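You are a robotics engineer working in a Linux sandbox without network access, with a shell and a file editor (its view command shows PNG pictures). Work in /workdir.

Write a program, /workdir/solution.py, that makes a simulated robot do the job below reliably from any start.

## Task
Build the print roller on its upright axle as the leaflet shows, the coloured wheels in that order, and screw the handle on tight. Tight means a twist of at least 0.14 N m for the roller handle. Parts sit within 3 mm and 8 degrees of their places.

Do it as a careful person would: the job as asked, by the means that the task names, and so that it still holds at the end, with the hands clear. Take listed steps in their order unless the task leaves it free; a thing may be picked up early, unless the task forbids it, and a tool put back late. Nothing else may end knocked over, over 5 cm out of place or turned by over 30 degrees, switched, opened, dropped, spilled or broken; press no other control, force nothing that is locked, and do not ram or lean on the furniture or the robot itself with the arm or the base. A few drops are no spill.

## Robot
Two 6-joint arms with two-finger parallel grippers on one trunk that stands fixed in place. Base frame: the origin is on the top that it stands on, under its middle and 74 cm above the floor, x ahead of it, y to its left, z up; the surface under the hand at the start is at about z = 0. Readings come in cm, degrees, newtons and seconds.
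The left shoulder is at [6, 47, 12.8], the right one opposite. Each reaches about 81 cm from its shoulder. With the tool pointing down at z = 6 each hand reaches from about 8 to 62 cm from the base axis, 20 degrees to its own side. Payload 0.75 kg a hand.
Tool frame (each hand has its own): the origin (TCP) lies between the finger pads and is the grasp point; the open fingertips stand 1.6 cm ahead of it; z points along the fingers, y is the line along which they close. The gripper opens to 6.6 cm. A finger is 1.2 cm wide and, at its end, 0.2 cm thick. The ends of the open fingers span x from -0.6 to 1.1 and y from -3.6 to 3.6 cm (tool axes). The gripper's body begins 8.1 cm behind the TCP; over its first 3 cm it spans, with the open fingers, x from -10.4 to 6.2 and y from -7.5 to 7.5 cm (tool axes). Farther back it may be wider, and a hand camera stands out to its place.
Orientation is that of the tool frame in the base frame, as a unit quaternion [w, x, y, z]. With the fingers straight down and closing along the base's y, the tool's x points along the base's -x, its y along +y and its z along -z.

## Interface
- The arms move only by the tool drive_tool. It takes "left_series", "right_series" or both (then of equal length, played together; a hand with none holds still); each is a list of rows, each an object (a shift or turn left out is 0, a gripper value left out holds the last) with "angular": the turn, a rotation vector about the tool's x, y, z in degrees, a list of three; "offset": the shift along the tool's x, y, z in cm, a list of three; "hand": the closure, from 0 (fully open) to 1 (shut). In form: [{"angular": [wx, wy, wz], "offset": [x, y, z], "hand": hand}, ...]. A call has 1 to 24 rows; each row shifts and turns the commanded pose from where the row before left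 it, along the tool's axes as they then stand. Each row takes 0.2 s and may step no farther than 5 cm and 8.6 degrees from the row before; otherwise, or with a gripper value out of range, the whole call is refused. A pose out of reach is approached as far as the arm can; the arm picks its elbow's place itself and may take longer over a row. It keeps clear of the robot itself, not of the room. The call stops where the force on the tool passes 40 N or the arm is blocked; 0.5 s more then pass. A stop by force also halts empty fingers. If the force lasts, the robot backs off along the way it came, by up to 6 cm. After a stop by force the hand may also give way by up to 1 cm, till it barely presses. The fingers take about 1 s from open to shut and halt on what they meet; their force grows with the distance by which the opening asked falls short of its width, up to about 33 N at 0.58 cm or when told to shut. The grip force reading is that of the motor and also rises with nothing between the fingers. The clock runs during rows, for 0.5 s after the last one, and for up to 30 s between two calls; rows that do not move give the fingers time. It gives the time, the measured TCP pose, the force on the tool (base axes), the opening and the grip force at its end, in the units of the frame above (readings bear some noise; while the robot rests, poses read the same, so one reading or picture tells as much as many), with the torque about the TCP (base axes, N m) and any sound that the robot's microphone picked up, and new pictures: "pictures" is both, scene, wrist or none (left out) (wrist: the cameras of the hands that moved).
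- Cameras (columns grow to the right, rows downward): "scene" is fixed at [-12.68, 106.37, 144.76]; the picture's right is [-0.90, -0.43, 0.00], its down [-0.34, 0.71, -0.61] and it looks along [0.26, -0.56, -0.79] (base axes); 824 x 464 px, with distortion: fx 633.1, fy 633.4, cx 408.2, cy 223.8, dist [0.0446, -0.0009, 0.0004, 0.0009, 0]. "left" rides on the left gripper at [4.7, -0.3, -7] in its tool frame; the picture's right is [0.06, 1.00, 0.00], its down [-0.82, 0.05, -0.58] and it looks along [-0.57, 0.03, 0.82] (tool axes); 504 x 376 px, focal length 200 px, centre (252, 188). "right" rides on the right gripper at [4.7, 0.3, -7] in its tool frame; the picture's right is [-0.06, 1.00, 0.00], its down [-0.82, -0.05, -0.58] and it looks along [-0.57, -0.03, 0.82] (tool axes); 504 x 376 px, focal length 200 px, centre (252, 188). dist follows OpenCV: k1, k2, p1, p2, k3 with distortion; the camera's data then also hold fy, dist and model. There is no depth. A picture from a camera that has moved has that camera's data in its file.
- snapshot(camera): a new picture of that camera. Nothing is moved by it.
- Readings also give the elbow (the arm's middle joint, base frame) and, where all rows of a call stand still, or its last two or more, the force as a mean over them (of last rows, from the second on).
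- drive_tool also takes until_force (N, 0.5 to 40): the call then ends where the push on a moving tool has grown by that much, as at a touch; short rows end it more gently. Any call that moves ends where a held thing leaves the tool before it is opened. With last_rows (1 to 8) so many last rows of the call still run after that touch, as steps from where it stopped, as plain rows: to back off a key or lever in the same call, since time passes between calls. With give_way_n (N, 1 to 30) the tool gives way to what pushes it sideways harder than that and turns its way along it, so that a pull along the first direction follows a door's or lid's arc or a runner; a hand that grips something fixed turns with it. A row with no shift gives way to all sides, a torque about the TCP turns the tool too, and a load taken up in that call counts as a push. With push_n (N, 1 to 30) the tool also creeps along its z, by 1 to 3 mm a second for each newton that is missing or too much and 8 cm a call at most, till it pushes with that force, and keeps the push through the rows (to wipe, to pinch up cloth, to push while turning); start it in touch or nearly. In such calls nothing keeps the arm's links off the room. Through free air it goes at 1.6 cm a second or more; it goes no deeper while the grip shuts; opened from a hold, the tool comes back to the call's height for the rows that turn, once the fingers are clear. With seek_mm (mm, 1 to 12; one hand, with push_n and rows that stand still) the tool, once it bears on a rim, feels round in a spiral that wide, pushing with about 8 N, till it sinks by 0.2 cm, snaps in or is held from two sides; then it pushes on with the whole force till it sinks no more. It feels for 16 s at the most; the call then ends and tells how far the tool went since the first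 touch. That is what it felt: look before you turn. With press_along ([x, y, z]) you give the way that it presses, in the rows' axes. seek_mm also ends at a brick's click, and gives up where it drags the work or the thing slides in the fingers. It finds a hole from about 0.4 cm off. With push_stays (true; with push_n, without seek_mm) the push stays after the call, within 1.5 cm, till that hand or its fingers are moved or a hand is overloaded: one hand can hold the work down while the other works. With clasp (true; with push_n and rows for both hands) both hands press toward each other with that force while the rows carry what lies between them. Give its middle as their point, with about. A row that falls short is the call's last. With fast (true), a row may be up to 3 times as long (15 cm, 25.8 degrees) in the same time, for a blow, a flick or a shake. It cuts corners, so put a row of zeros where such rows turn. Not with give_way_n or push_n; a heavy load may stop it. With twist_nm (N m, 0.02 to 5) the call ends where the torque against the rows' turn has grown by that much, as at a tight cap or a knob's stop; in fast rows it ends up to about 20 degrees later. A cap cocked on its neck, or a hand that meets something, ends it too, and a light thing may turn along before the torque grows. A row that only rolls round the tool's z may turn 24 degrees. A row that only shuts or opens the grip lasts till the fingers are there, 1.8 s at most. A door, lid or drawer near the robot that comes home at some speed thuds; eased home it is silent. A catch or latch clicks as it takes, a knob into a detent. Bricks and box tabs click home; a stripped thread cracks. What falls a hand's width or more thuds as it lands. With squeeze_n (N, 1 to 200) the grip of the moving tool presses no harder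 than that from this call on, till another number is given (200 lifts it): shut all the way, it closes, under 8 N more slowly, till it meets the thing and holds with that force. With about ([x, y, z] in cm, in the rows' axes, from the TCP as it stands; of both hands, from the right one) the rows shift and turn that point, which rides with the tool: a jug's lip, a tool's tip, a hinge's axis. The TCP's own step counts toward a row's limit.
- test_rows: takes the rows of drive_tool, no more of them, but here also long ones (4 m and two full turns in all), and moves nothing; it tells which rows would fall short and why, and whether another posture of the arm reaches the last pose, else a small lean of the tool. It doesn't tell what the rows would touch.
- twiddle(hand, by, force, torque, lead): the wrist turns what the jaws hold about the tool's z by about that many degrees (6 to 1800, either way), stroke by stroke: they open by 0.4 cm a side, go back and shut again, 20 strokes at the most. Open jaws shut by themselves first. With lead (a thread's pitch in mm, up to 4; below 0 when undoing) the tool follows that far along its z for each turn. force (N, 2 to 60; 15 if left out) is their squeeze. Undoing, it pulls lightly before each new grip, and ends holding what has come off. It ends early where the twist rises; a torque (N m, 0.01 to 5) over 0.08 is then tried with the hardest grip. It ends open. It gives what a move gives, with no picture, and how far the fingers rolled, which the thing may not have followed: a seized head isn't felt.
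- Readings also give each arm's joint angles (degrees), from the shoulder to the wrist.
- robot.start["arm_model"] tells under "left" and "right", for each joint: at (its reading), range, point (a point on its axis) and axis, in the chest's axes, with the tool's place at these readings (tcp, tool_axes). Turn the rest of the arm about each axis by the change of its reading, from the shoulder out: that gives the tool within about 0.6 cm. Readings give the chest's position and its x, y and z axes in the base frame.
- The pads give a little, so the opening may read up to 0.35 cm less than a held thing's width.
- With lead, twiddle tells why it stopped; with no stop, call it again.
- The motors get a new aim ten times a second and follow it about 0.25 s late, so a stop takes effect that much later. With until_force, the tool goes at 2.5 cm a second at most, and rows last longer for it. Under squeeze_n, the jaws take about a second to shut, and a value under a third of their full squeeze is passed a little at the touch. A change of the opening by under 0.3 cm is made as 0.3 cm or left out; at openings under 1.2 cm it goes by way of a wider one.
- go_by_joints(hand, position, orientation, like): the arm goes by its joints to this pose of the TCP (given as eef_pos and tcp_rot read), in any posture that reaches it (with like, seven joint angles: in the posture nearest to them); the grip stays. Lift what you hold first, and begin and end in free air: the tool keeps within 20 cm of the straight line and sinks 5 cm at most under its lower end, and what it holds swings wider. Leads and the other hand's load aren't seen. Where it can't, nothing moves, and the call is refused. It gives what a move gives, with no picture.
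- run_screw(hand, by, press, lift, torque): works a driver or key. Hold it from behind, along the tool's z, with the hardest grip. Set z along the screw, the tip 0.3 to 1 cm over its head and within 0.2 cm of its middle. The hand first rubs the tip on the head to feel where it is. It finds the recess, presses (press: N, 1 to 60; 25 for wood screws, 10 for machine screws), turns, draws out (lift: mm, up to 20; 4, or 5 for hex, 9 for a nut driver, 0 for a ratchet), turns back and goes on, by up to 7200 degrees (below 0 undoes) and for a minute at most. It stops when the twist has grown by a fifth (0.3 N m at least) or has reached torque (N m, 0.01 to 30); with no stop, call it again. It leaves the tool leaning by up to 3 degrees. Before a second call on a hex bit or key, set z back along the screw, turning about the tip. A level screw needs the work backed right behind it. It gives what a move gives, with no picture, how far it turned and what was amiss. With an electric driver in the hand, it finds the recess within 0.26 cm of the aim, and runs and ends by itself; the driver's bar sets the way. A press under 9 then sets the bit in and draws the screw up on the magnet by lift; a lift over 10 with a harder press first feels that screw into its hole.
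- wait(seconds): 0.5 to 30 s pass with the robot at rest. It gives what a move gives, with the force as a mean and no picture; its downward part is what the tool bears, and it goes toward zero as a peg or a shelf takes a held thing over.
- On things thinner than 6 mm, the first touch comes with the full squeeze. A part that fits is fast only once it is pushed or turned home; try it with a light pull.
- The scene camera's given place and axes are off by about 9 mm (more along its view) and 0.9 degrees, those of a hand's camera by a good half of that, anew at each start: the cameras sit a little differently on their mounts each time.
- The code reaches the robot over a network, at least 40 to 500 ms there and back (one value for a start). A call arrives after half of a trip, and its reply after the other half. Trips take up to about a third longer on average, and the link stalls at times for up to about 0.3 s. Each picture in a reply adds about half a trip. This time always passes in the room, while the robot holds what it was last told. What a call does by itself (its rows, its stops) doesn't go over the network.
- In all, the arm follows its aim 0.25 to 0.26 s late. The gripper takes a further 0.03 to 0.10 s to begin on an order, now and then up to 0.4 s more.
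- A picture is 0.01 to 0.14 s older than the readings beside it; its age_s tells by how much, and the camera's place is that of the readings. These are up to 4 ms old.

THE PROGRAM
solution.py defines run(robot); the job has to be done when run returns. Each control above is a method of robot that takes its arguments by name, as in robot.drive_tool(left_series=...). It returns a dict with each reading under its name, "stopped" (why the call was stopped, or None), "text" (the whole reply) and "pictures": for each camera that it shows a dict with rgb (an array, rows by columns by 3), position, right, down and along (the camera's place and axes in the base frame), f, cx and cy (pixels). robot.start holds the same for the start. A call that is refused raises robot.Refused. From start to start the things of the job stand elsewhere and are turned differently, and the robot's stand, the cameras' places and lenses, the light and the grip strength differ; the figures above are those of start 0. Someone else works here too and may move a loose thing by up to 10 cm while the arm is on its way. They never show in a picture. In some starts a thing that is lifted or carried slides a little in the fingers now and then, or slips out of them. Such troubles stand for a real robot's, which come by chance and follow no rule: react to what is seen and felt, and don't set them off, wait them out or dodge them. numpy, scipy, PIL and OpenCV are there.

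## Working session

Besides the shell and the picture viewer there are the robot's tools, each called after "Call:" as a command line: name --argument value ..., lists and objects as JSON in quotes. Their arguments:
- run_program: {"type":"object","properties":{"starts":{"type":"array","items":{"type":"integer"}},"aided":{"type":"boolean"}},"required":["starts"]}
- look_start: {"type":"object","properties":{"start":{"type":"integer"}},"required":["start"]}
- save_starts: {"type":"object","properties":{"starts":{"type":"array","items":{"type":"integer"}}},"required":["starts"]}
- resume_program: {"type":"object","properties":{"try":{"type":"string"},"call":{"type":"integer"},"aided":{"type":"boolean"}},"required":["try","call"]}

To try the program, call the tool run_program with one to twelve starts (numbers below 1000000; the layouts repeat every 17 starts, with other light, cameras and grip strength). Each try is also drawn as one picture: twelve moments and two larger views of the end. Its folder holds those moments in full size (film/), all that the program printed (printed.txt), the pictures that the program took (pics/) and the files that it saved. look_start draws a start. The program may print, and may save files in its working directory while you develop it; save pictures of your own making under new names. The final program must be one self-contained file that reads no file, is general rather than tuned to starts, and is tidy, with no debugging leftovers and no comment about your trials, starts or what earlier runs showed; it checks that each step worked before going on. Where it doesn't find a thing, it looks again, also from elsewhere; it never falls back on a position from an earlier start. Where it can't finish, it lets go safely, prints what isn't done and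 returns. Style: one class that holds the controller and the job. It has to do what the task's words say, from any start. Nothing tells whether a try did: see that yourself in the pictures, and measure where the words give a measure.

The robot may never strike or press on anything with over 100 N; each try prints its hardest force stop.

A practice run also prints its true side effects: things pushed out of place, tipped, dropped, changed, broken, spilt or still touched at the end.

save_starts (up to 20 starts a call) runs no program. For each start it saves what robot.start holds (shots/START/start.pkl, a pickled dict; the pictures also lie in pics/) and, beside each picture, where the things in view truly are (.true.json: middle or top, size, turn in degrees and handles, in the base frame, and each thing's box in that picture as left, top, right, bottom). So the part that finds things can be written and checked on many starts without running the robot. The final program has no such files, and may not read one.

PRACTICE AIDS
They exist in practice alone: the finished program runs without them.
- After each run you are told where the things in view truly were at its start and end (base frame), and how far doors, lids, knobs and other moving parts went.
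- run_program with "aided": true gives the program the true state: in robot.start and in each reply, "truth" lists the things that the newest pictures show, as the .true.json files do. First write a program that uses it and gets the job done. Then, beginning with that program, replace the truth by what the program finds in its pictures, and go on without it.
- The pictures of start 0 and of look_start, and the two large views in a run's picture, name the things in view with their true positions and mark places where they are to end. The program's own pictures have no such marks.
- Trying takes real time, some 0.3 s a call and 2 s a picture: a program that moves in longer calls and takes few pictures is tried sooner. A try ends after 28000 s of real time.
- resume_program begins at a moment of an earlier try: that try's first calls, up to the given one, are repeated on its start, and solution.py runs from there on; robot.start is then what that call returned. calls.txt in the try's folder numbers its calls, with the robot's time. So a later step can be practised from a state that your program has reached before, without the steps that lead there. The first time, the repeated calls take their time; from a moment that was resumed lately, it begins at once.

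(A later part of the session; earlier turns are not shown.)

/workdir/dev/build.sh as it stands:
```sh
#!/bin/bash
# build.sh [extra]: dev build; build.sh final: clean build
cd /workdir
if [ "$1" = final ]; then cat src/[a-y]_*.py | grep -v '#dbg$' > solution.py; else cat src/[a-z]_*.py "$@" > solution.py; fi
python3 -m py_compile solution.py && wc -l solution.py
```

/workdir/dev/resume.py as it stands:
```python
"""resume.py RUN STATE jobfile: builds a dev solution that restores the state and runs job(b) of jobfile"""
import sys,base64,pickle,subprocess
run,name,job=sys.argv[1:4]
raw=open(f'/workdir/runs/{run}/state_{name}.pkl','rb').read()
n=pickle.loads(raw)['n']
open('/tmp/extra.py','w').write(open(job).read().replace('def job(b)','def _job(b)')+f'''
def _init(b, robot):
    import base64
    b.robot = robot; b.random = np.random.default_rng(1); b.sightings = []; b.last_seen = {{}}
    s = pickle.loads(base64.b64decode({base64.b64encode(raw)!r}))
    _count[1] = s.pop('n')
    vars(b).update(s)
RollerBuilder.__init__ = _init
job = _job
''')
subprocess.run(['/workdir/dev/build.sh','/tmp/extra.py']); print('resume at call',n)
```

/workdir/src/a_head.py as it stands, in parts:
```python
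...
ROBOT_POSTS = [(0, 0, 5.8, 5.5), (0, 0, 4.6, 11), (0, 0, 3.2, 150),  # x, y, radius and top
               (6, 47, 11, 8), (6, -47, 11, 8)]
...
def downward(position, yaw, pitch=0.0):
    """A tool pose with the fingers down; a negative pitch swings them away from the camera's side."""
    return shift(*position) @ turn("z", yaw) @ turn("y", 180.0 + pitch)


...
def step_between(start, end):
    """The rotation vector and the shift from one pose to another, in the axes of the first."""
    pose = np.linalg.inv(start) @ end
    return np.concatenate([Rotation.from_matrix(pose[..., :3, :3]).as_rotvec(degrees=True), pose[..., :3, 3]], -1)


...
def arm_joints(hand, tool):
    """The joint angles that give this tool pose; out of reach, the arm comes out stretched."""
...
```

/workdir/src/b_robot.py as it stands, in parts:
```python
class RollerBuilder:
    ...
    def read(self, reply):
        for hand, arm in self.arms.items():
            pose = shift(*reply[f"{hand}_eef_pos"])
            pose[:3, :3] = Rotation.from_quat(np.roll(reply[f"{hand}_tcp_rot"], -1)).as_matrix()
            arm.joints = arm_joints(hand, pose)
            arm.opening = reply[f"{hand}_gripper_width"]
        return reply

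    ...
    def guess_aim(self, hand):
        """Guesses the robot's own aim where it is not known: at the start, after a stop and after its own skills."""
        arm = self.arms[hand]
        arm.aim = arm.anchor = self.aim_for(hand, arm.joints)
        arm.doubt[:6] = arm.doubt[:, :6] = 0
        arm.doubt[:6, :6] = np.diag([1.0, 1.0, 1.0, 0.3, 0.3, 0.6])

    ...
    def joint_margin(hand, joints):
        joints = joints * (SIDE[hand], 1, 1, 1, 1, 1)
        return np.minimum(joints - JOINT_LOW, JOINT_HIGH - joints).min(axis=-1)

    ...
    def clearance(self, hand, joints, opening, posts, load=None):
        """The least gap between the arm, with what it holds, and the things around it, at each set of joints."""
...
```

```bash
cd /workdir; python3 - <<'E'
import cv2,numpy as np,re,glob
ims=[]
for s in (21,47):
    d=f'runs/022_start{s}'; fs=sorted(glob.glob(d+'/v*.jpg'))
    i=[k for k,f in enumerate(fs) if 'centre' in f][-1]
    for f in fs[i+4:i+10]:
        im=cv2.imread(f)[::-1,::-1][200:700,330:680].copy(); cv2.putText(im,f[-22:],(4,16),0,.5,(0,255,255),1); ims.append(cv2.resize(im,None,fx=.85,fy=.85))
cv2.imwrite('/tmp/a.png',np.vstack([np.hstack(ims[i:i+6]) for i in (0,6)]))
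E
grep -v nudge runs/022_start11/out.txt | awk -F'[][]' '$2>=186 && $2<=345' | cut -c1-190 | grep -v 'TEST' | head -110
```

```text
[187]    follow left 33 t 372.8 miss [ 0.13  0.2  -0.65  0.08  0.37 -0.08] xyz [0.16 0.03 0.15] F [-3.3, 8.3, -3.7] w 3.64 course [0 1 0 1 1 0]
[187] load 0.69 0.94 1.0 change [ 0.96  0.99  3.1   0.04  0.02 -0.02]
[188]    follow left 5 t 374.6 miss [ 0.2   0.02 -0.86 -0.07  0.25  0.13] xyz [ 0.2  -0.03  0.47] F [0.9, -1.0, 1.3] w 3.64 course [0 1 1 1 0 1]
[188] lower 18.9 0.0 [ 0.21 -0.04  0.48]
[196] load 0.69 0.94 1.0 change [-0.43  0.48 -2.25  0.   -0.   -0.  ]
[197]    follow left 7 t 383.8 miss [ 0.17  0.37 -1.23 -0.26  0.69  0.14] xyz [ 0.12 -0.07  0.33] F [2.6, -5.3, 1.5] w 3.64 course [0 0 1 1 0 0]
[197] lower 17.45 0.0 [ 0.12 -0.07  0.33]
[200]    follow left 8 t 388.1 miss [ 0.05 -0.18 -1.23 -0.05  0.63 -0.03] xyz [ 0.07 -0.08  0.88] F [3.1, -6.6, 4.5] w 3.64 course [0 0 1 0 0 1]
[200] lower 15.7 0 [ 0.07 -0.1   0.88]
[201]    follow left 7 t 390.1 miss [ 0.08 -0.27 -1.07  0.04  0.56  0.28] xyz [ 0.11 -0.05  0.87] F [3.5, -7.7, 4.6] w 3.64 course [0 0 1 1 0 0]
[201] lower 15.7 5 [ 0.12 -0.07  0.87]
[202]    follow left 11 t 393.0 miss [ 0.12 -0.1  -1.2  -0.26  0.86 -0.01] xyz [ 0.03 -0.    0.78] F [-2.0, 4.3, 0.8] w 3.64 course [1 1 0 0 1 1]
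[202] lower 15.7 -5 [ 0.02 -0.02  0.78]
[203]    follow left 17 t 397.0 miss [ 0.09 -0.54 -0.35 -0.14  0.25  0.42] xyz [0.03 0.05 0.74] F [-1.0, 0.2, 0.4] w 3.64 course [0 0 1 1 0 0]
[203] lower 15.7 10 [0.04 0.03 0.74]
[204]    follow left 21 t 401.8 miss [ 0.01 -0.7   0.78 -0.28 -0.3  -0.95] xyz [-0.14  0.11  0.29] F [-5.9, 10.6, -1.3] w 3.64 course [1 1 0 0 1 1]
[204] lower 15.7 -10 [-0.15  0.1   0.3 ]
[205]    follow left 9 t 404.2 miss [-0.01 -0.88 -0.22 -0.66  0.04 -0.25] xyz [-0.19 -0.13  1.08] F [-1.8, 0.7, 8.7] w 3.65 course [1 1 1 0 0 1]
[205] lower 11.3 -10 [-0.19 -0.17  1.08]
[206] TROUBLE the left arm cannot go straight there
[208]    follow left 15 t 410.9 miss [ 0.21 -0.05  0.26  0.07  0.01  0.17] xyz [ 0.2   0.13 -0.1 ] F [-3.2, 8.8, -4.1] w 5.45 course [1 1 0 0 1 0]
[210]    follow left 9 t 413.5 miss [ 0.07  0.63 -1.24  0.02  0.6   0.39] xyz [ 0.16 -0.13  0.08] F [3.7, -7.4, 3.1] w 6.6 course [1 0 1 1 0 1]
[210] ON AXLE spacer 0.5 0.71 1.0 [ 0.    0.    0.14 -0.17  0.21 -0.04]
[213]    follow left 38 t 423.2 miss [-0.57  0.13 -0.03  0.19 -0.02 -0.55] xyz [ 0.02 -0.13 -0.02] F [1.7, -0.9, 3.2] w 6.6 course [1 0 1 1 0 0]
[214] TAKE red wheel [ 35.52 -18.17   0.8 ] right cost 0.01 joints [ 44.06  20.53 103.85   0.24  52.25  -4.51] pitch -4.0
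[215]    follow right 23 t 428.5 miss [ 0.    0.11 -0.26  0.07  0.14  0.18] xyz [0.05 0.08 0.05] F [-2.1, -2.4, 0.8] w 6.6 course [1 1 0 1 0 0]
[215] confirm red wheel 0.76 0.94 1.0 moved [0.   0.   0.08 0.03 0.02 0.  ]
[216]    follow right 5 t 430.4 miss [ 0.07  0.04 -0.18 -0.04 -0.08  0.03] xyz [0.07 0.12 0.06] F [0.9, 0.7, 2.9] w 6.6 course [1 1 1 0 0 0]
[216] confirm red wheel 0.73 0.94 1.0 moved [ 0.    0.   -1.84 -0.01 -0.01  0.  ]
[217]    follow right 6 t 432.3 miss [ 0.18 -0.14  0.04  0.04 -0.12  0.17] xyz [-0.07  0.13  0.09] F [1.6, 0.7, 1.7] w 6.6 course [1 1 1 0 0 1]
[219] gripped 5.15 [-0.04 -0.04 -0.19]
[220]    follow right 7 t 437.1 miss [ 0.24  0.44 -0.16 -0.02  0.02  0.41] xyz [-0.09  0.16 -0.24] F [-0.1, -1.0, -2.7] w 5.15 course [0 0 0 1 1 0]
[220] load 0.71 0.94 1.0 change [ 0.29 -0.38  0.91 -0.05 -0.02  0.05]
[220] mounting 0.01 -3.36 [0.25 0.01 0.78]
[222]    follow right 22 t 442.4 miss [ 0.18  0.25 -0.19  0.17  0.08  0.06] xyz [-0.14  0.16 -0.09] F [-1.8, -4.6, -2.2] w 5.15 course [1 1 0 1 1 1]
[222] load 0.69 0.94 1.0 change [ 0.52 -0.01 -0.41  0.01 -0.    0.02]
[223]    follow right 4 t 444.1 miss [ 0.15  0.25 -0.52 -0.08  0.33 -0.11] xyz [-0.03  0.12  0.08] F [1.9, 5.0, 1.1] w 5.15 course [1 0 1 0 0 0]
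[223] lower 18.9 0.0 [-0.03  0.12  0.08]
[226] load 0.69 0.94 1.0 change [ 0.13 -0.14  0.06 -0.   -0.   -0.  ]
[227]    follow right 7 t 448.2 miss [-0.03 -0.05 -0.4  -0.13  0.57  0.09] xyz [ 0.03 -0.08  0.25] F [1.8, 4.1, 1.7] w 5.15 course [0 0 1 0 0 1]
[227] lower 17.45 0.0 [ 0.03 -0.08  0.25]
[229]    follow right 9 t 451.7 miss [-0.02  0.11 -0.13 -0.01  0.24 -0.07] xyz [ 0.   -0.03 -0.02] F [0.2, 0.3, 0.9] w 5.15 course [0 1 1 1 0 0]
[229] lower 15.7 0 [ 0.   -0.03 -0.02]
[230]    follow right 7 t 453.7 miss [-0.    0.28 -0.44 -0.02  0.27 -0.04] xyz [0.06 0.09 0.01] F [0.5, 2.3, 5.0] w 5.15 course [0 1 1 1 0 0]
[230] lower 12.2 0 [0.06 0.09 0.01]
[232]    follow right 8 t 458.0 miss [-0.06  0.19  0.26 -0.11 -0.1   0.11] xyz [ 0.07 -0.05 -0.28] F [-2.3, -3.4, -2.1] w 6.55 course [0 1 0 0 1 1]
[232] SEATED red wheel 0.6 0.76 1.0 [0.   0.   0.   0.04 0.04 0.  ]
[235]    follow right 31 t 465.8 miss [ 0.37 -0.04  0.04 -0.42 -0.03  0.34] xyz [-0.   -0.01 -0.  ] F [2.0, 0.9, 2.5] w 6.55 course [0 0 1 0 0 1]
[236] TAKE spacer [ 4.77 13.7   0.45] left cost 1.66 joints [-71.89  18.16 120.04 -39.21  60.7  136.45] pitch -40.0
[238]    follow left 38 t 474.8 miss [ 0.05 -0.05 -0.68  0.08 -0.21  0.17] xyz [ 0.21 -0.42  0.23] F [-0.2, -0.2, 0.8] w 5.5 course [0 1 0 0 0 1]
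[238] confirm spacer 0.8 0.94 1.0 moved [ 0.    0.    0.18 -0.11  0.1   0.  ]
[239]    follow left 6 t 476.9 miss [ 0.05 -0.16  0.13  0.15 -0.27  0.15] xyz [ 0.09  0.02 -0.02] F [0.9, -0.6, 2.3] w 5.5 course [0 1 1 0 0 1]
[239] confirm spacer 0.75 0.94 1.0 moved [ 0.    0.   -0.75  0.11  0.01  0.  ]
[240]    follow left 4 t 478.4 miss [ 0.1   0.25 -0.14  0.01  0.    0.33] xyz [ 0.08 -0.04 -0.1 ] F [-1.2, 2.6, 2.0] w 5.5 course [1 1 0 0 0 1]
[241] gripped 3.62 [ 0.12 -0.14 -0.03]
[242]    follow left 7 t 481.9 miss [ 0.04  0.09  0.44 -0.05 -0.28  0.31] xyz [-0.03  0.16 -0.24] F [0.2, 0.5, -3.0] w 3.62 course [0 0 0 1 1 0]
[242] load 0.78 0.94 1.0 change [ 0.14 -0.97  0.83 -0.12  0.01 -0.15]
[242] mounting 0.95 -40.85 [0.3  0.01 1.7 ]
[244]    follow left 24 t 487.6 miss [ 0.14 -0.31  0.32 -0.02  0.31  0.19] xyz [-0.01  0.24  0.04] F [-2.5, 4.9, -2.2] w 3.62 course [0 1 0 1 1 0]
[244] load 0.75 0.94 1.0 change [ 0.32 -0.31  3.22 -0.05  0.02 -0.02]
[245]    follow left 5 t 489.4 miss [ 0.14 -0.03 -0.01 -0.    0.24 -0.06] xyz [0.08 0.1  0.  ] F [0.8, -1.6, 2.0] w 3.62 course [1 1 1 0 0 1]
[245] lower 18.9 0.0 [0.07 0.1  0.  ]
[251] load 0.76 0.94 1.0 change [ 0.05 -0.2   1.77 -0.06  0.01 -0.03]
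[252]    follow left 7 t 496.6 miss [ 0.04 -0.1   0.29  0.08 -0.11  0.01] xyz [ 0.03  0.09 -0.1 ] F [0.2, -2.0, 1.8] w 3.62 course [1 1 1 0 0 1]
[252] lower 17.45 0.0 [ 0.03  0.1  -0.1 ]
[253]    follow left 8 t 498.8 miss [ 0.13 -0.25  0.19 -0.12 -0.    0.21] xyz [0.06 0.1  0.13] F [0.0, -1.2, 1.6] w 3.62 course [1 1 1 0 0 1]
[253] lower 15.7 0 [0.06 0.1  0.14]
[254]    follow left 5 t 500.4 miss [ 0.08 -0.07  0.21 -0.31 -0.06  0.67] xyz [-0.    0.05 -0.02] F [0.6, -0.7, 2.1] w 3.62 course [0 1 1 0 0 1]
[254] lower 13.8 0 [-0.01  0.05 -0.02]
[256]    follow left 7 t 503.7 miss [-0.07 -0.66  0.16  0.34  0.05 -0.14] xyz [-0.07  0.17  0.47] F [-0.5, -0.3, -3.1] w 5.52 course [0 0 0 1 1 0]
[256] SEATED spacer 0.47 0.61 0.94 [ 0.    0.    0.   -0.14  0.3   0.  ]
[259]    follow left 34 t 512.0 miss [-0.26  0.29 -0.    0.12 -0.12 -0.22] xyz [ 0.1  -0.07 -0.09] F [3.0, -0.4, 2.6] w 5.52 course [1 0 1 1 1 0]
[260] TAKE purple wheel [10.25 -5.58  0.8 ] right cost 1.16 joints [  71.85   34.34   85.79   24.16   81.62 -136.92] pitch -31.0
[263]    follow right 53 t 524.7 miss [-0.03  0.04 -0.17 -0.09  0.17  0.  ] xyz [0.06 0.01 0.05] F [1.0, -0.3, 1.6] w 6.55 course [1 1 1 0 0 0]
[263] confirm purple wheel 0.69 0.94 1.0 moved [ 0.    0.   -7.11 -0.16 -0.09  0.  ]
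[264]    follow right 5 t 526.6 miss [ 0.16 -0.07 -0.1  -0.12  0.11  0.47] xyz [-0.08  0.02  0.08] F [0.2, 1.1, 0.9] w 6.55 course [0 1 1 1 0 1]
[264] confirm purple wheel 0.67 0.94 1.0 moved [ 0.    0.   -6.9  -0.08  0.04  0.  ]
[265]    follow right 5 t 528.4 miss [ 0.05  0.18 -0.23  0.02  0.03  0.1 ] xyz [-0.01  0.1  -0.04] F [0.4, -0.1, 1.1] w 6.55 course [0 1 1 1 0 0]
[266] gripped 5.12 [0.01 0.14 0.02]
[267]    follow right 6 t 531.8 miss [ 0.01  0.39 -0.12 -0.12 -0.16  0.22] xyz [ 0.05  0.06 -0.26] F [0.0, 0.0, -2.2] w 5.12 course [0 0 0 0 1 1]
[267] load 0.73 0.94 1.0 change [ 0.37 -0.01  0.26  0.04 -0.01  0.09]
[267] mounting 0.48 -30.87 [ 0.23 -0.01  1.13]
[270]    follow right 33 t 540.0 miss [ 0.1  -0.13 -0.06 -0.13  0.25  0.  ] xyz [-0.08 -0.05  0.09] F [0.0, 0.6, 1.3] w 5.12 course [0 1 1 1 0 0]
[270] load 0.74 0.94 1.0 change [-0.17  0.03 -0.96  0.01 -0.03  0.01]
[271]    follow right 5 t 541.7 miss [ 0.21 -0.06 -0.18 -0.64  0.23  0.67] xyz [-0.01 -0.01  0.11] F [0.1, 0.2, 1.0] w 5.12 course [0 1 1 1 0 0]
[271] lower 18.9 0.0 [-0.   -0.02  0.11]
[273] load 0.72 0.94 1.0 change [ 0.07  0.08 -0.73  0.   -0.01  0.  ]
[274]    follow right 8 t 545.0 miss [ 0.06 -0.16  0.31 -0.32 -0.33  0.31] xyz [ 0.01 -0.07 -0.05] F [-0.4, 1.1, 1.9] w 5.12 course [0 1 1 1 0 0]
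[274] lower 17.45 0.0 [ 0.02 -0.06 -0.05]
[275]    follow right 8 t 547.2 miss [-0.29  0.13 -0.24  0.5   0.1  -0.67] xyz [0.14 0.04 0.06] F [-0.7, 1.1, 0.8] w 5.12 course [0 1 1 1 0 0]
[275] lower 15.7 0 [0.14 0.04 0.06]
[276]    follow right 3 t 548.5 miss [-0.18 -0.13  0.19  0.38 -0.21 -0.44] xyz [ 0.04 -0.05  0.02] F [0.4, 0.8, 1.7] w 5.12 course [1 1 1 0 0 1]
[276] lower 14.7 0 [ 0.04 -0.04  0.02]
[278]    follow right 6 t 551.5 miss [-0.04 -0.14 -0.15  0.02  0.04  0.01] xyz [0.03 0.   0.21] F [0.2, 0.1, -2.4] w 6.6 course [1 0 0 0 1 1]
[278] SEATED purple wheel 0.69 0.88 1.0 [ 0.    0.    0.    0.03 -0.13  0.  ]
[281] scatter 2
[281] TAKE end disc [  9.31 -34.21   0.45] right cost 2.23 joints [  62.42   -8.91  148.32    7.86   62.38 -166.54] pitch -22.0
[283]    follow right 32 t 559.8 miss [ 0.07  0.83 -0.17 -0.17 -0.12  0.03] xyz [ 0.07  0.04 -0.17] F [1.6, 2.5, -0.5] w 6.1 course [1 0 1 0 1 0]
[283] confirm end disc 0.66 0.94 1.0 moved [ 0.    0.   -0.66  0.01  0.01  0.  ]
[284] STOP time_s: 561.4
left_eef_pos: [26.21, 44.51, 25.95]
[284] TROUBLE the right arm was stopped
[286]    follow right 15 t 567.0 miss [-0.23  0.23  0.4   0.02 -0.22 -0.61] xyz [-0.02 -0.14 -0.22] F [0.6, 0.6, -2.7] w 6.1 course [0 0 0 0 1 1]
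[292] TROUBLE there is no way to take the end disc
[296]    follow right 26 t 576.1 miss [-1.39 -0.17 -0.07  0.04  0.01 -1.42] xyz [ 0.04 -0.12  0.05] F [1.8, -0.3, -1.1] w 6.6 course [0 0 0 0 1 1]
[296] new place end disc [  9.32 -34.33   0.45] 0.68 0.94
[302] TROUBLE there is no way to take the end disc
[305]    follow right 3 t 580.5 miss [ 0.77 -0.01  0.51  0.07 -0.    0.79] xyz [-0.14  0.01 -0.26] F [1.8, -0.6, 2.2] w 6.6 course [1 1 1 0 1 1]
[305] new place end disc [  9.28 -34.34   0.45] 0.69 0.94
[311] TROUBLE there is no way to take the end disc
```

View /tmp/a.png

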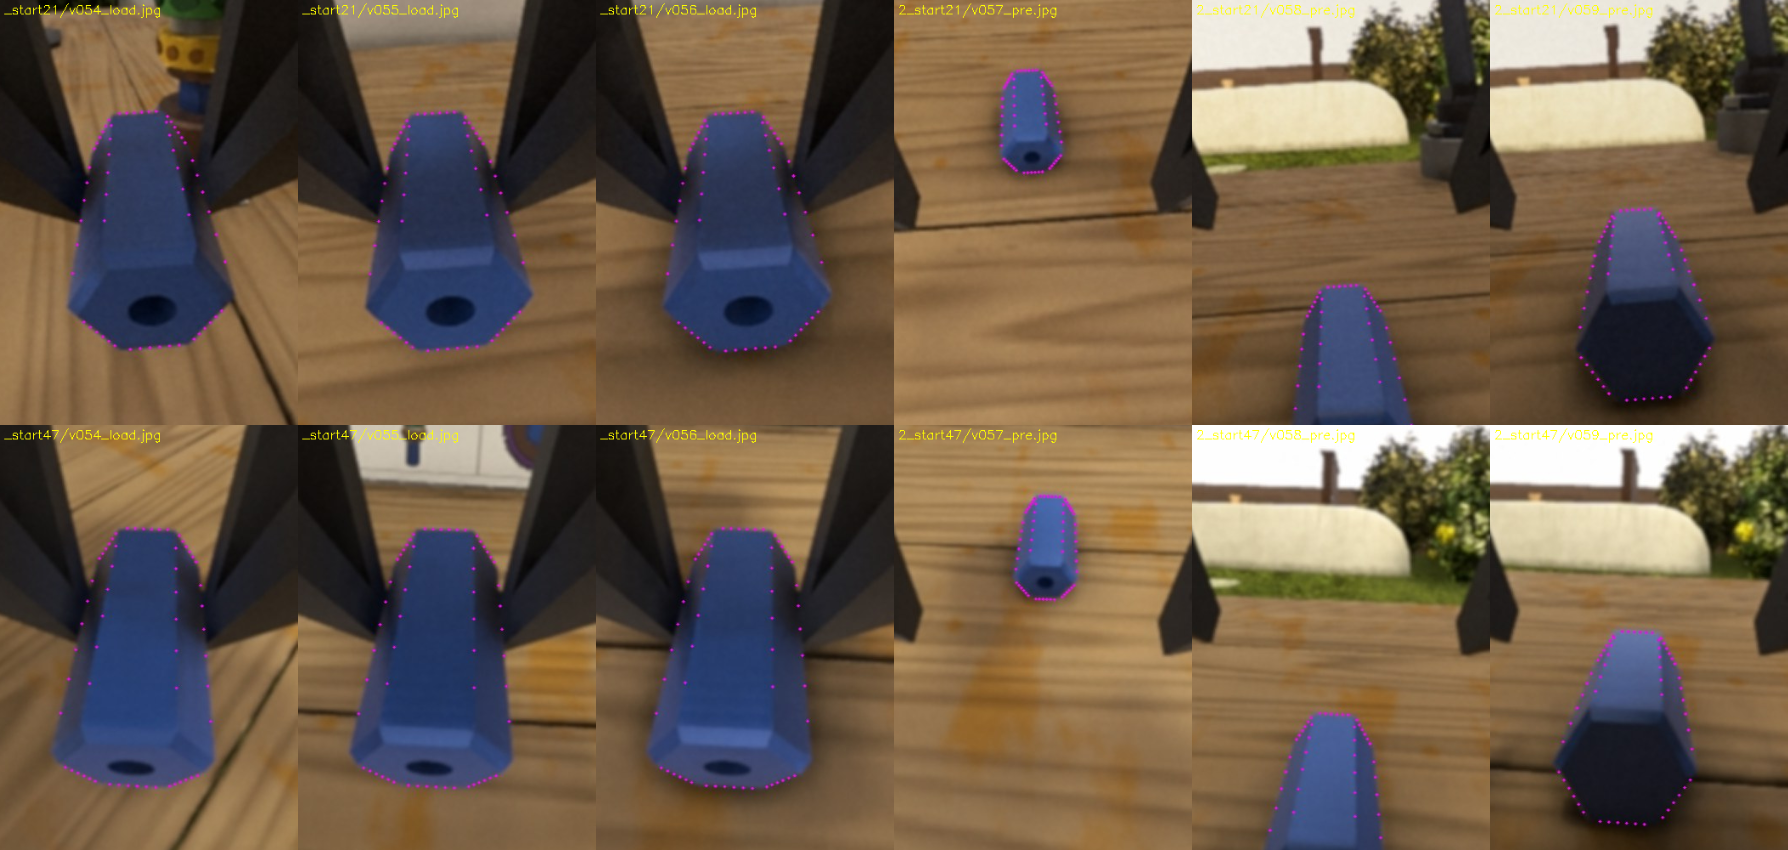

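```bash
cd /workdir; python3 - <<'E'
import cv2,numpy as np,re,glob
ims=[]
for s in (21,47):
    d=f'runs/022_start{s}'; fs=sorted(glob.glob(d+'/v*.jpg'))
    i=[k for k,f in enumerate(fs) if 'centre' in f][-1]
    for f in fs[i+10:i+15]:
        im=cv2.imread(f)[::-1,::-1][200:600,330:680].copy(); cv2.putText(im,f[-22:],(4,16),0,.5,(0,255,255),1); ims.append(im)
cv2.imwrite('/tmp/a.png',np.vstack([np.hstack(ims[i:i+5]) for i in (0,5)]))
E
grep -v -e nudge -e follow runs/022_start11/out.txt | awk -F'[][]' '$2>=311 && $2<=440' | cut -c1-150 | grep -v 'TEST' | head -50; grep -A25 STOP runs/022_start11/out.txt | grep -i -e reach -e stop -e right_joint | cut -c1-300; grep TEST runs/022_start11/out.txt | head -3;  grep -v -e nudge runs/022_start11/out.txt | awk -F'[][]' '$2>=165 && $2<=187' | grep -v follow | cut -c1-170
```

```text
[311] TROUBLE there is no way to take the end disc
[314] new place end disc [  9.32 -34.34   0.45] 0.69 0.94
[320] TROUBLE there is no way to take the end disc
[323] new place end disc [  9.25 -34.33   0.45] 0.69 0.94
[329] TROUBLE there is no way to take the end disc
[332] new place end disc [  9.29 -34.33   0.45] 0.68 0.94
[338] TROUBLE there is no way to take the end disc
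[341] new place end disc [  9.3  -34.27   0.45] 0.68 0.94
[342] TAKE end disc [  9.3  -34.27   0.45] right cost 2.28 joints [  63.06   -8.87  148.28    7.33   62.5  -167.48] pitch -22.0
[344] confirm end disc 0.64 0.94 1.0 moved [ 0.    0.   -2.95  0.06  0.03  0.  ]
[345] STOP time_s: 607.9
right_elbow: [4.89, -49.1, 43.32]
[345] TROUBLE the right arm was stopped
[348] TAKE end disc [  9.31 -34.21   0.45] right cost 2.21 joints [  63.12   -8.76  148.16    7.35   62.5  -167.43] pitch -22.0
[349] confirm end disc 0.66 0.94 1.0 moved [ 0.    0.   -6.18  0.03 -0.01  0.  ]
[350] STOP time_s: 616.3
right_elbow: [4.82, -49.32, 43.3]
[350] TROUBLE the right arm was stopped
[353] TAKE end disc [  9.32 -34.2    0.45] right cost 2.2 joints [  63.1    -8.73  148.13    7.34   62.5  -167.45] pitch -22.0
[354] confirm end disc 0.66 0.94 1.0 moved [ 0.    0.   -3.69  0.01  0.01  0.  ]
[355] STOP time_s: 624.5
[355] TROUBLE the right arm was stopped
[359] TAKE end disc [  9.32 -34.19   0.45] right cost 2.2 joints [  63.11   -8.73  148.12    7.35   62.5  -167.44] pitch -22.0
[360] confirm end disc 0.66 0.94 1.0 moved [ 0.    0.   -5.76  0.02  0.01  0.  ]
[361] STOP time_s: 633.4
right_elbow: [4.71, -49.42, 43.3]
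[361] TROUBLE the right arm was stopped
[365] TAKE end disc [  9.32 -34.19   0.45] right cost 2.19 joints [  63.11   -8.72  148.11    7.35   62.5  -167.44] pitch -22.0
[366] confirm end disc 0.65 0.94 1.0 moved [ 0.    0.   -4.31 -0.    0.03  0.  ]
[367] STOP time_s: 642.2
right_elbow: [4.6, -49.6, 43.2]
[367] TROUBLE the right arm was stopped
[370] TAKE end disc [  9.32 -34.18   0.45] right cost 2.19 joints [  63.13   -8.72  148.11    7.35   62.51 -167.43] pitch -22.0
[371] confirm end disc 0.65 0.94 1.0 moved [ 0.    0.   -2.98 -0.   -0.    0.  ]
[372] confirm end disc 0.62 0.94 1.0 moved [ 0.    0.   -2.    0.04 -0.02  0.  ]
[375] gripped 4.24 [-0.08 -0.01  0.13]
[376] load 0.64 0.94 1.0 change [-0.02 -0.43  0.21 -0.1   0.05 -0.06]
[376] mounting 0.27 -22.73 [ 0.34 -0.03  1.6 ]
[379] load 0.64 0.94 1.0 change [-0.15  0.15 -1.01 -0.07 -0.02 -0.05]
[380] lower 18.9 0.0 [-0.08  0.08  0.36]
[383] load 0.64 0.94 1.0 change [ 0.43  0.6   0.94 -0.06  0.02 -0.05]
[384] lower 17.45 0.0 [-0.06  0.11  0.32]
[386] lower 15.7 0 [-0.1   0.09  0.4 ]
[388] SEATED end disc 0.61 0.91 1.0 [ 0.    0.    0.   -0.13 -0.04  0.  ]
[393] CENTRE 0.58 0.85 [ 0.    0.   -0.33 -0.04  0.07  0.08] 0.75 [-0.05  0.02  0.09]
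[396] confirm handle 0.71 0.93 1.0 moved [ 0.   -1.62 -0.   -0.09  0.    0.17]
[396] bore 1.0 12.99 47.58 0.27
[397] TAKE handle [ 11.41 -15.7    1.28] right cost 4.3 joints [ 66.81   3.61 133.22  36.13  39.48 -94.34] pitch -24.0
[398] confirm handle 0.67 0.95 1.0 moved [-0.    0.23 -0.   -0.02  0.    0.1 ]
[399] confirm handle 0.65 0.95 1.0 moved [-0.   -0.07 -0.    0.02  0.    0.03]
[284] STOP time_s: 561.4
right_joint angles: [61.9, -12.0, 0.0, 146.5, 7.5, 67.1, -165.5]
right hand out of reach, approached as far as the arm can: row 4 (row 4: the arm would meet the robot's body; short by 0.3 cm and 0.0 degrees)
[284] TROUBLE the right arm was stopped
[287] TEST right hand would fall short: row 5 (row 5: the arm would meet the robot's body; short by 4.2 cm and 0.0 degrees; no clear posture reaches the last pose from here; it does with the tool turned by [-10.0, -10.0, 6.0] degrees about the base axes)
[288] TEST right hand would fall short: row 8 (row 8: the arm would meet the robot's body; short by 3.6 cm and 0.0 degrees; no clear posture reaches the last pose from here; it does with the tool turned by [-10.0, -10.0, 6.0] degrees about the base axes)
[289] TEST right hand would fall short: row 5 (row 5: the arm would meet the robot's body; short by 4.2 cm and 0.0 degrees; no clear posture reaches the last pose from here; it does with the tool turned by [-10.0, -10.0, 6.0] degrees about the base axes)
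[345] STOP time_s: 607.9
right_joint angles: [62.1, -15.7, 0.0, 145.4, 7.0, 71.9, -165.7]
right hand out of reach, approached as far as the arm can: row 3 (row 3: the arm would meet the robot's body; short by 1.7 cm and 1.0 degrees)
[345] TROUBLE the right arm was stopped
[350] STOP time_s: 616.3
right_joint angles: [62.1, -16.2, 0.0, 144.9, 7.4, 72.9, -164.2]
right hand out of reach, approached as far as the arm can: row 3 (row 3: the arm would meet the robot's body; short by 0.9 cm and 1.0 degrees)
[350] TROUBLE the right arm was stopped
[355] STOP time_s: 624.5
right_joint angles: [61.7, -14.3, 0.0, 145.7, 7.3, 70.2, -165.3]
right hand out of reach, approached as far as the arm can: row 4 (row 4: the arm would meet the robot's body; short by 1.1 cm and 1.0 degrees)
[355] TROUBLE the right arm was stopped
[358] TEST right hand would fall short: row 5 (row 5: the arm would meet the robot's body; short by 3.1 cm and 0.0 degrees; another posture of the arm reaches the last pose)
[361] STOP time_s: 633.4
right_joint angles: [62.3, -16.3, 0.0, 144.9, 7.5, 72.9, -164.6]
right hand out of reach, approached as far as the arm can: row 2 (row 2: the arm would meet the robot's body; short by 0.3 cm and 0.0 degrees)
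[361] TROUBLE the right arm was stopped
[364] TEST right hand would fall short: row 5 (row 5: the arm would meet the robot's body; short by 1.1 cm and 0.0 degrees; another posture of the arm reaches the last pose)
[367] STOP time_s: 642.2
right_joint angles: [62.4, -16.7, 0.0, 144.8, 7.1, 73.5, -165.0]
right hand out of reach, approached as far as the arm can: row 2 (row 2: the arm would meet the robot's body; short by 0.4 cm and 0.0 degrees)
[367] TROUBLE the right arm was stopped
[279] TEST right hand would fall short: row 12 (row 12: the arm would meet the robot's body; short by 2.2 cm and 0.0 degrees; no clear posture reaches the last pose from here; it does with the tool turned by [-10.0, -10.0, 6.0] degrees about the base axes)
[280] TEST right hand would fall short: row 12 (row 12: the arm would meet the robot's body; short by 2.2 cm and 0.0 degrees; no clear posture reaches the last pose from here; it does with the tool turned by [-10.0, -10.0, 6.0] degrees about the base axes)
[287] TEST right hand would fall short: row 5 (row 5: the arm would meet the robot's body; short by 4.2 cm and 0.0 degrees; no clear posture reaches the last pose from here; it does with the tool turned by [-10.0, -10.0, 6.0] degrees about the base axes)
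[166] load 0.7 0.94 1.0 change [ 0.17  0.05  1.41  0.01 -0.01  0.05]
[167] lower 18.9 0.0 [0.04 0.05 0.07]
[169] load 0.69 0.94 1.0 change [ 0.02  0.1   0.64  0.   -0.01  0.01]
[170] lower 17.45 0.0 [ 0.07 -0.07  0.06]
[171] lower 15.7 0 [-0.16  0.09 -0.03]
[172] lower 9.7 0 [-0.05  0.01  0.02]
[174] SEATED green wheel 0.61 0.76 1.0 [ 0.    0.    0.   -0.05  0.    0.  ]
[178] TAKE spacer [25.12 20.61  0.45] left cost 0.4 joints [-48.93  18.42 110.82  -8.6   66.97 155.14] pitch -22.0
[180] confirm spacer 0.83 0.94 1.0 moved [ 0.    0.    4.32  0.07 -0.11  0.  ]
[181] confirm spacer 0.82 0.94 1.0 moved [ 0.    0.    3.05 -0.01 -0.03  0.  ]
[183] gripped 3.64 [ 0.04 -0.09  0.07]
[184] load 0.75 0.94 1.0 change [-0.08 -0.46 -0.13 -0.05  0.   -0.05]
[184] mounting 0.39 -22.4 [0.25 0.01 1.57]
[187] load 0.69 0.94 1.0 change [ 0.96  0.99  3.1   0.04  0.02 -0.02]
```

View /tmp/a.png

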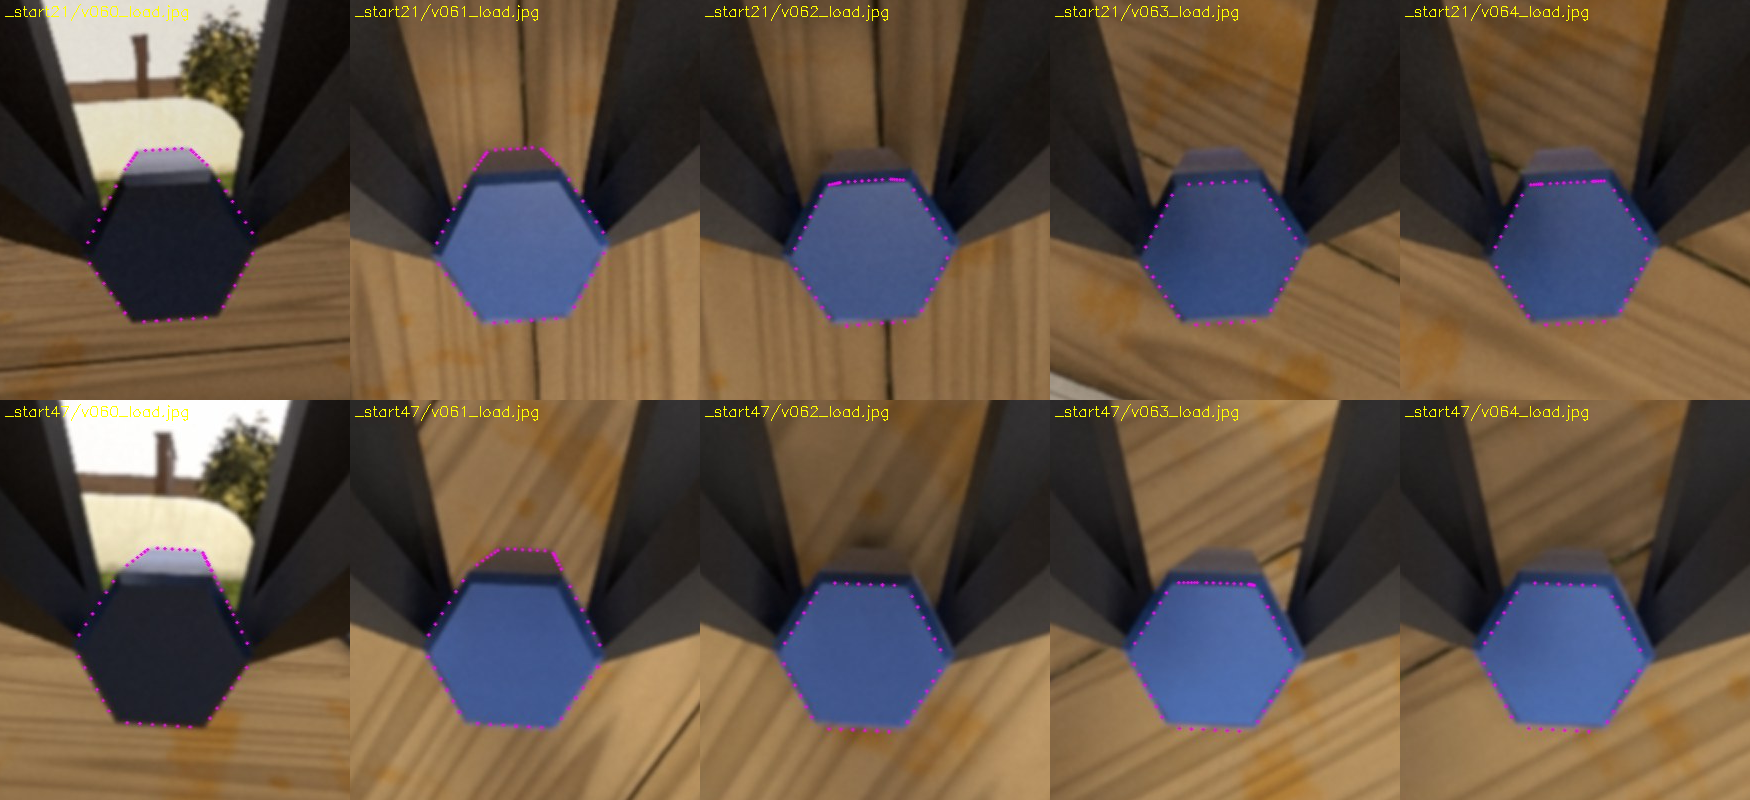

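```bash
cd /workdir; for r in 019 020 021 022; do grep -h -B2 '  wide' runs/${r}_*/out.txt | grep -e load -e wide -e again | cut -c1-100; done | awk '/load/{if(l)print l; l=$0; next}{l=l" ||"$0}END{print l}' | grep wide | sed 's/  */ /g' | cut -c1-230
```

```text
[87] load 0.58 0.93 1.0 change [ 0.76 -0.01 -1.17 0.02 -0.11 -0.09] ||[87] wide 0.58 0.94 1.0 [ 0.97 0.4 -1.16 0.02 -0.13 -0.13]
[131] load 0.59 0.93 1.0 change [-0.3 -0.2 1.07 0.03 0.01 -0.03] ||[131] wide 0.58 0.94 1.0 [-0.19 -1.32 -2.5 0.09 -0.01 -0.1 ]
[180] load 0.6 0.94 1.0 change [-0.64 0.38 1.14 0.03 -0.03 -0.01] ||[180] wide 0.6 0.94 1.0 [ 1.66 0.19 2.86 0. -0.06 -0.02]
[220] load 0.59 0.94 1.0 change [ 0.56 -0.01 -1.98 -0.01 0. 0. ] ||[220] wide 0.6 0.94 1.0 [ 2.43 -0.06 -5.8 0.01 0.05 -0.08]
[223] load 0.57 0.94 1.0 change [ 0.23 -0.25 -0.67 -0. -0.01 0.01] ||[223] wide 0.6 0.94 1.0 [-130.61 4.77 0.65 -0.01 -0.68 0.38]
[227] load 0.56 0.94 1.0 change [ 0.28 0.42 0.08 0.01 0.01 -0.01] ||[227] wide 0.57 0.94 1.0 [ 0.65 0.27 -0.16 0.01 0.02 -0.02]
[272] load 0.59 0.95 1.0 change [-0.08 -0.6 -0.15 -0.03 0.01 0. ] ||[272] wide 0.6 0.95 1.0 [-0.03 -1.14 -0.39 -0.04 0.01 -0.01]
[229] load 0.57 0.94 1.0 change [-0.68 0.67 1.26 0. 0.03 -0. ] ||[229] wide 0.58 0.94 1.0 [-1.12 1.96 1.37 -0.02 0.03 -0.03]
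[232] load 0.59 0.94 1.0 change [-0.04 0.68 0.52 0.03 -0.02 -0.02] ||[232] wide 0.59 0.94 1.0 [ 0.04 1.96 1.69 -0.01 -0.02 -0.05]
[236] load 0.58 0.94 1.0 change [ 0. 0.11 -0.1 0.01 -0. 0.01] ||[236] wide 0.58 0.94 1.0 [-0.03 0.45 -0.05 0. -0. 0. ]
[118] load 0.6 0.88 1.0 change [ 0.88 0.19 -0.66 0.01 -0.03 0.03] ||[118] wide 0.58 0.94 1.0 [ 1.91 0.31 5.11 0.01 -0.04 0.07]
[197] load 0.58 0.93 1.0 change [-1.03 1.44 2.29 0.17 -0.08 -0. ] ||[197] wide 0.65 0.94 1.0 [ 0.45 1.37 10.62 0.42 -0.07 -0.15] SLID
[236] load 0.59 0.95 1.0 change [ 0.13 0. -0.22 0.01 -0. 0. ] ||[236] wide 0.59 0.95 1.0 [ 0.49 0.03 -0.27 0.01 0. 0. ]
[306] load 0.57 0.9 1.0 change [-0.95 -2.07 -0.45 0.01 0.07 -0.08] ||[306] wide 0.68 0.89 1.0 [-0.31 -5.87 -0.22 -0.13 0.01 0.09] SLID
[312] load 0.59 0.94 1.0 change [-0.04 -0.04 -0.02 -0. -0. 0. ] ||[312] wide 0.59 0.94 1.0 [-0.03 0.08 -0.05 -0.01 -0. 0. ]
[323] load 0.59 0.95 1.0 change [ 0.22 -0.06 0.62 0.03 0.01 -0.05] ||[323] wide 0.59 0.95 1.0 [ 0.25 0.46 -0.13 0.05 0. -0.06]
[334] load 0.51 0.95 1.0 change [-1.12 -2.72 -0.81 0.08 0.05 -0.12] ||[334] wide 0.62 0.94 1.0 [-0.67 -8.07 0.4 -0.2 0.02 0.13] SLID
[340] load 0.59 0.94 1.0 change [-0.04 0.05 0.24 0. -0. -0. ] ||[340] wide 0.59 0.94 1.0 [-0.1 0.07 0.38 0.01 -0. -0.01]
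[260] load 0.59 0.95 1.0 change [ 0.62 0.86 -0.71 0.04 -0.02 0.21] ||[260] wide 0.65 0.95 1.0 [ 3.19 0.82 0.4 0.01 -0.1 0.28]
[269] load 0.55 0.94 1.0 change [ 1.95 -1.31 0.37 -0.03 -0.01 -0.03] ||[269] wide 0.66 0.94 1.0 [ 5.97 -2.62 -0.38 -0.07 -0.18 0.11] SLID
[442] load 0.6 0.95 1.0 change [-0.36 0.13 -1.17 0.02 -0. 0.01] ||[442] wide 0.6 0.95 1.0 [-0.5 -0.03 -1.33 0.01 0.01 0. ]
[238] load 0.53 0.94 1.0 change [-0.04 0.17 -0.16 0.01 0.04 -0.05] ||[238] wide 0.53 0.94 1.0 [-1.87 0.46 -0.09 0.01 0.04 -0.05]
[244] load 0.58 0.94 1.0 change [-0.33 0.01 -0.32 0.01 0.03 -0.04] ||[244] wide 0.58 0.94 1.0 [-0.83 -0.27 -1.11 0.02 0.03 -0.05]
[267] load 0.6 0.95 1.0 change [ 0.16 -0.15 0.3 0. 0.01 0. ] ||[267] wide 0.6 0.95 1.0 [ 0.33 -0.2 0.27 0. 0.01 0. ]
[203] load 0.53 0.94 1.0 change [ 1.28 -0.35 -0.21 -0.08 -0.18 -0.15] ||[203] again 0.55 0.93 1.0 change [ 1.46 -0.41 -0.03 -0.1 -0.25 -0.23] SLID ||[203] wide 0.56 0.94 1.0 [-1.28 -0.53 -3.76 -0.12 -0.3 -0.31]
[211] load 0.59 0.94 1.0 change [-0.87 0.36 -0.06 0. -0.03 -0.05] ||[211] wide 0.6 0.94 1.0 [-1.52 0.4 -0.11 -0.02 -0.11 -0.1 ]
[242] load 0.59 0.95 1.0 change [ 0.23 -0.04 0. -0. 0.01 0.02] ||[242] wide 0.59 0.95 1.0 [ 0.42 -0.08 0.03 -0. 0.01 0.02]
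[223] load 0.56 0.94 1.0 change [-0.76 0.22 0.4 0. -0.05 -0.1 ] ||[223] wide 0.57 0.94 1.0 [-2.39 0.66 -0.02 -0. -0.11 -0.17]
[228] load 0.58 0.94 1.0 change [-0.56 0.25 -1.58 -0. -0.02 -0.02] ||[228] wide 0.58 0.94 1.0 [-0.46 0.83 -1.93 0. -0.01 -0.01]
[207] load 0.52 0.94 1.0 change [ 0.61 0.21 1.28 -0.02 0.02 0.02] ||[207] wide 0.53 0.94 1.0 [-0.6 1.73 3.84 -0.03 -0.03 -0.05]
[209] load 0.58 0.94 1.0 change [-0.2 0.7 2.58 0. 0. 0.01] ||[209] wide 0.58 0.94 1.0 [-0.64 1.59 1.76 -0. -0.01 -0.01]
[213] load 0.53 0.94 1.0 change [-0.25 0.02 1.07 0. 0. 0. ] ||[213] wide 0.54 0.94 1.0 [-0.6 0.08 0.88 -0. -0. -0.02]
[200] load 0.59 0.94 1.0 change [ 0.11 -0.17 3.86 -0.08 -0.01 -0.05] ||[200] wide 0.59 0.94 1.0 [ 0.25 -0.09 4.25 -0.11 -0.01 -0.07]
[203] load 0.53 0.94 1.0 change [ 0.28 0.07 -3.85 0.02 -0.02 0.02] ||[203] wide 0.54 0.94 1.0 [ 1.84 0.17 -7.84 0.06 -0.04 0.03]
[208] load 0.52 0.94 1.0 change [ 0.03 0.09 0.88 -0.01 0.02 -0.02] ||[208] wide 0.52 0.94 1.0 [-0.21 -0.41 2.47 0.02 -0. 0.01]
[254] load 0.58 0.89 1.0 change [-0.07 0.08 0.54 -0. 0.01 0.02] ||[254] wide 0.68 0.95 1.0 [-8.27 0.14 0.28 -0. -0.66 -0.57] SLID
[261] load 0.58 0.95 1.0 change [-1.06 -0.24 -0.61 0.01 -0.05 -0.05] ||[261] wide 0.62 0.95 1.0 [ 8.48 0.41 -0.87 -0.01 0.59 0.63]
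[247] load 0.6 0.95 1.0 change [-0.23 0.25 -0.33 -0.01 0.03 0. ] ||[247] wide 0.6 0.95 1.0 [-0.84 0.43 0.14 -0.01 0.05 0. ]
[248] load 0.57 0.95 1.0 change [-0.18 -0.35 -0.08 0. -0. 0.01] ||[248] wide 0.57 0.95 1.0 [-0.6 -0.34 0.18 0.01 0.01 0. ]
[209] load 0.59 0.94 1.0 change [ 0.38 0.41 0.04 -0. -0. -0.01] ||[209] wide 0.6 0.94 1.0 [ 0.86 1.55 -0.62 -0.05 0.01 -0.07]
[86] load 0.58 0.94 1.0 change [-0.23 0.79 0.74 -0.03 0. -0.01] ||[86] wide 0.59 0.94 1.0 [-0.44 2.7 2.17 -0.06 -0. -0.04]
[89] load 0.56 0.93 1.0 change [ 0.71 0.04 2.12 -0.03 -0.06 0.03] ||[89] wide 0.57 0.94 1.0 [ 1.89 2.28 0.94 -0.05 -0.06 -0.01]
[92] load 0.57 0.85 1.0 change [0.87 0.09 0.85 0.04 0.02 0.05] ||[92] wide 0.57 0.94 1.0 [ 1.47 0.32 -6.52 0.05 0.03 0.06]
[215] load 0.59 0.94 1.0 change [ 0.22 0.29 0.05 -0. 0. 0. ] ||[215] wide 0.59 0.94 1.0 [ 0.58 0.86 -0.01 -0.04 0.02 -0.03]
[259] load 0.54 0.89 1.0 change [-0.04 0.5 0.1 -0.01 0. 0.04] ||[259] wide 0.68 0.95 1.0 [-8.95 -0.27 0.98 -0.03 -0.7 -0.55] SLID
[275] load 0.58 0.95 1.0 change [ 0.02 -0.08 1.16 -0.02 0.01 0.03] ||[275] wide 0.58 0.95 1.0 [ 0.16 -0.23 1.16 -0.02 0. 0.04]
[208] load 0.54 0.94 1.0 change [-0.52 -0.25 1.14 0.03 -0.04 -0.04] ||[208] wide 0.55 0.94 1.0 [-1.51 -0.66 1.11 0.04 -0.06 -0.09]
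[210] load 0.55 0.94 1.0 change [-0.53 0.12 -0.08 -0.01 -0. 0. ] ||[210] wide 0.56 0.94 1.0 [-1.57 0.11 -0.58 0.01 -0.03 -0.04]
[214] load 0.56 0.94 1.0 change [-0.23 0.11 -0.98 -0.03 0.01 0.02] ||[214] wide 0.56 0.94 1.0 [ 0. 0.99 -1.08 -0.05 0.03 0.08]
[240] load 0.6 0.95 1.0 change [ 0.03 -0.62 -0.17 -0.01 -0. 0.01] ||[240] wide 0.6 0.95 1.0 [ 0.02 -0.65 -0.23 -0.01 0. 0.01]
[241] load 0.53 0.91 1.0 change [ 0.04 -0.02 -0.01 0. 0.01 -0.01] ||[241] wide 0.52 0.95 1.0 [-2.88 0.4 -0.31 -0.01 -0.08 -0.1 ]
[214] load 0.53 0.94 1.0 change [ 0.2 -0.42 2.32 -0. 0.01 -0.07] ||[214] wide 0.53 0.94 1.0 [-1.22 -0.1 2.13 0.02 0.07 -0.13]
[217] load 0.54 0.94 1.0 change [ 0.29 -0.18 -1.11 -0. 0. -0. ] ||[217] wide 0.54 0.94 1.0 [ 1.65 -0.79 -1.74 0.01 0.04 -0.06]
[220] load 0.54 0.94 1.0 change [-0.88 0.43 2.06 0.02 0.03 0.01] ||[220] wide 0.54 0.94 1.0 [-2.38 1.17 2.02 0. -0.01 0.06]
[260] load 0.59 0.95 1.0 change [-0.27 0.01 -0.21 -0. 0.02 0.01] ||[260] wide 0.6 0.95 1.0 [-0.96 0.07 -0.06 0. 0.05 0.01]
[277] load 0.57 0.95 1.0 change [-0.58 -0.1 -1.37 0.02 0.01 0.03] ||[277] wide 0.57 0.95 1.0 [-0.58 -0.25 -1.44 0.02 0.01 0.03]
[280] load 0.59 0.95 1.0 change [ 0.21 -0.39 1.52 -0.01 -0. -0.02] ||[280] wide 0.59 0.95 1.0 [ 0.14 -0.36 1.71 -0.01 -0.01 -0.02]
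```

```bash
cd /workdir; cat > /tmp/j3.py <<'E'
def job(b):
    b.read(b.robot.wait(seconds=0.5))
    hand="right"; b.guess_aim(hand); arm=b.arms[hand]
    rng=np.random.default_rng(0); out=[]
    arm.errors[:]=0
    base=arm.joints.copy()
    while len(out)<420:
        r,a=rng.uniform(9,22),np.radians(rng.uniform(-40,120))
        tool=downward((6+r*np.cos(a),-47+r*np.sin(a),rng.uniform(1.5,8)),rng.uniform(0,360),rng.uniform(-50,35))
        j=arm_joints(hand,tool)
        if b.joint_margin(hand,j)<1: continue
        g=b.clearance(hand,j,6.1,np.array(ROBOT_POSTS))
        if g<-3 or (g>2.5 and rng.random()<.8): continue
        step=step_between(arm.aim,tool)
        t=b.robot.test_rows(right_series=[{"angular":step[:3].tolist(),"offset":step[3:].tolist()}])["text"]
        out.append((j,g,t))
    pickle.dump(out,open('tests.pkl','wb'))
E
python3 dev/resume.py 022_start11 axle /tmp/j3.py
```

```text
1547 solution.py
resume at call 50
```

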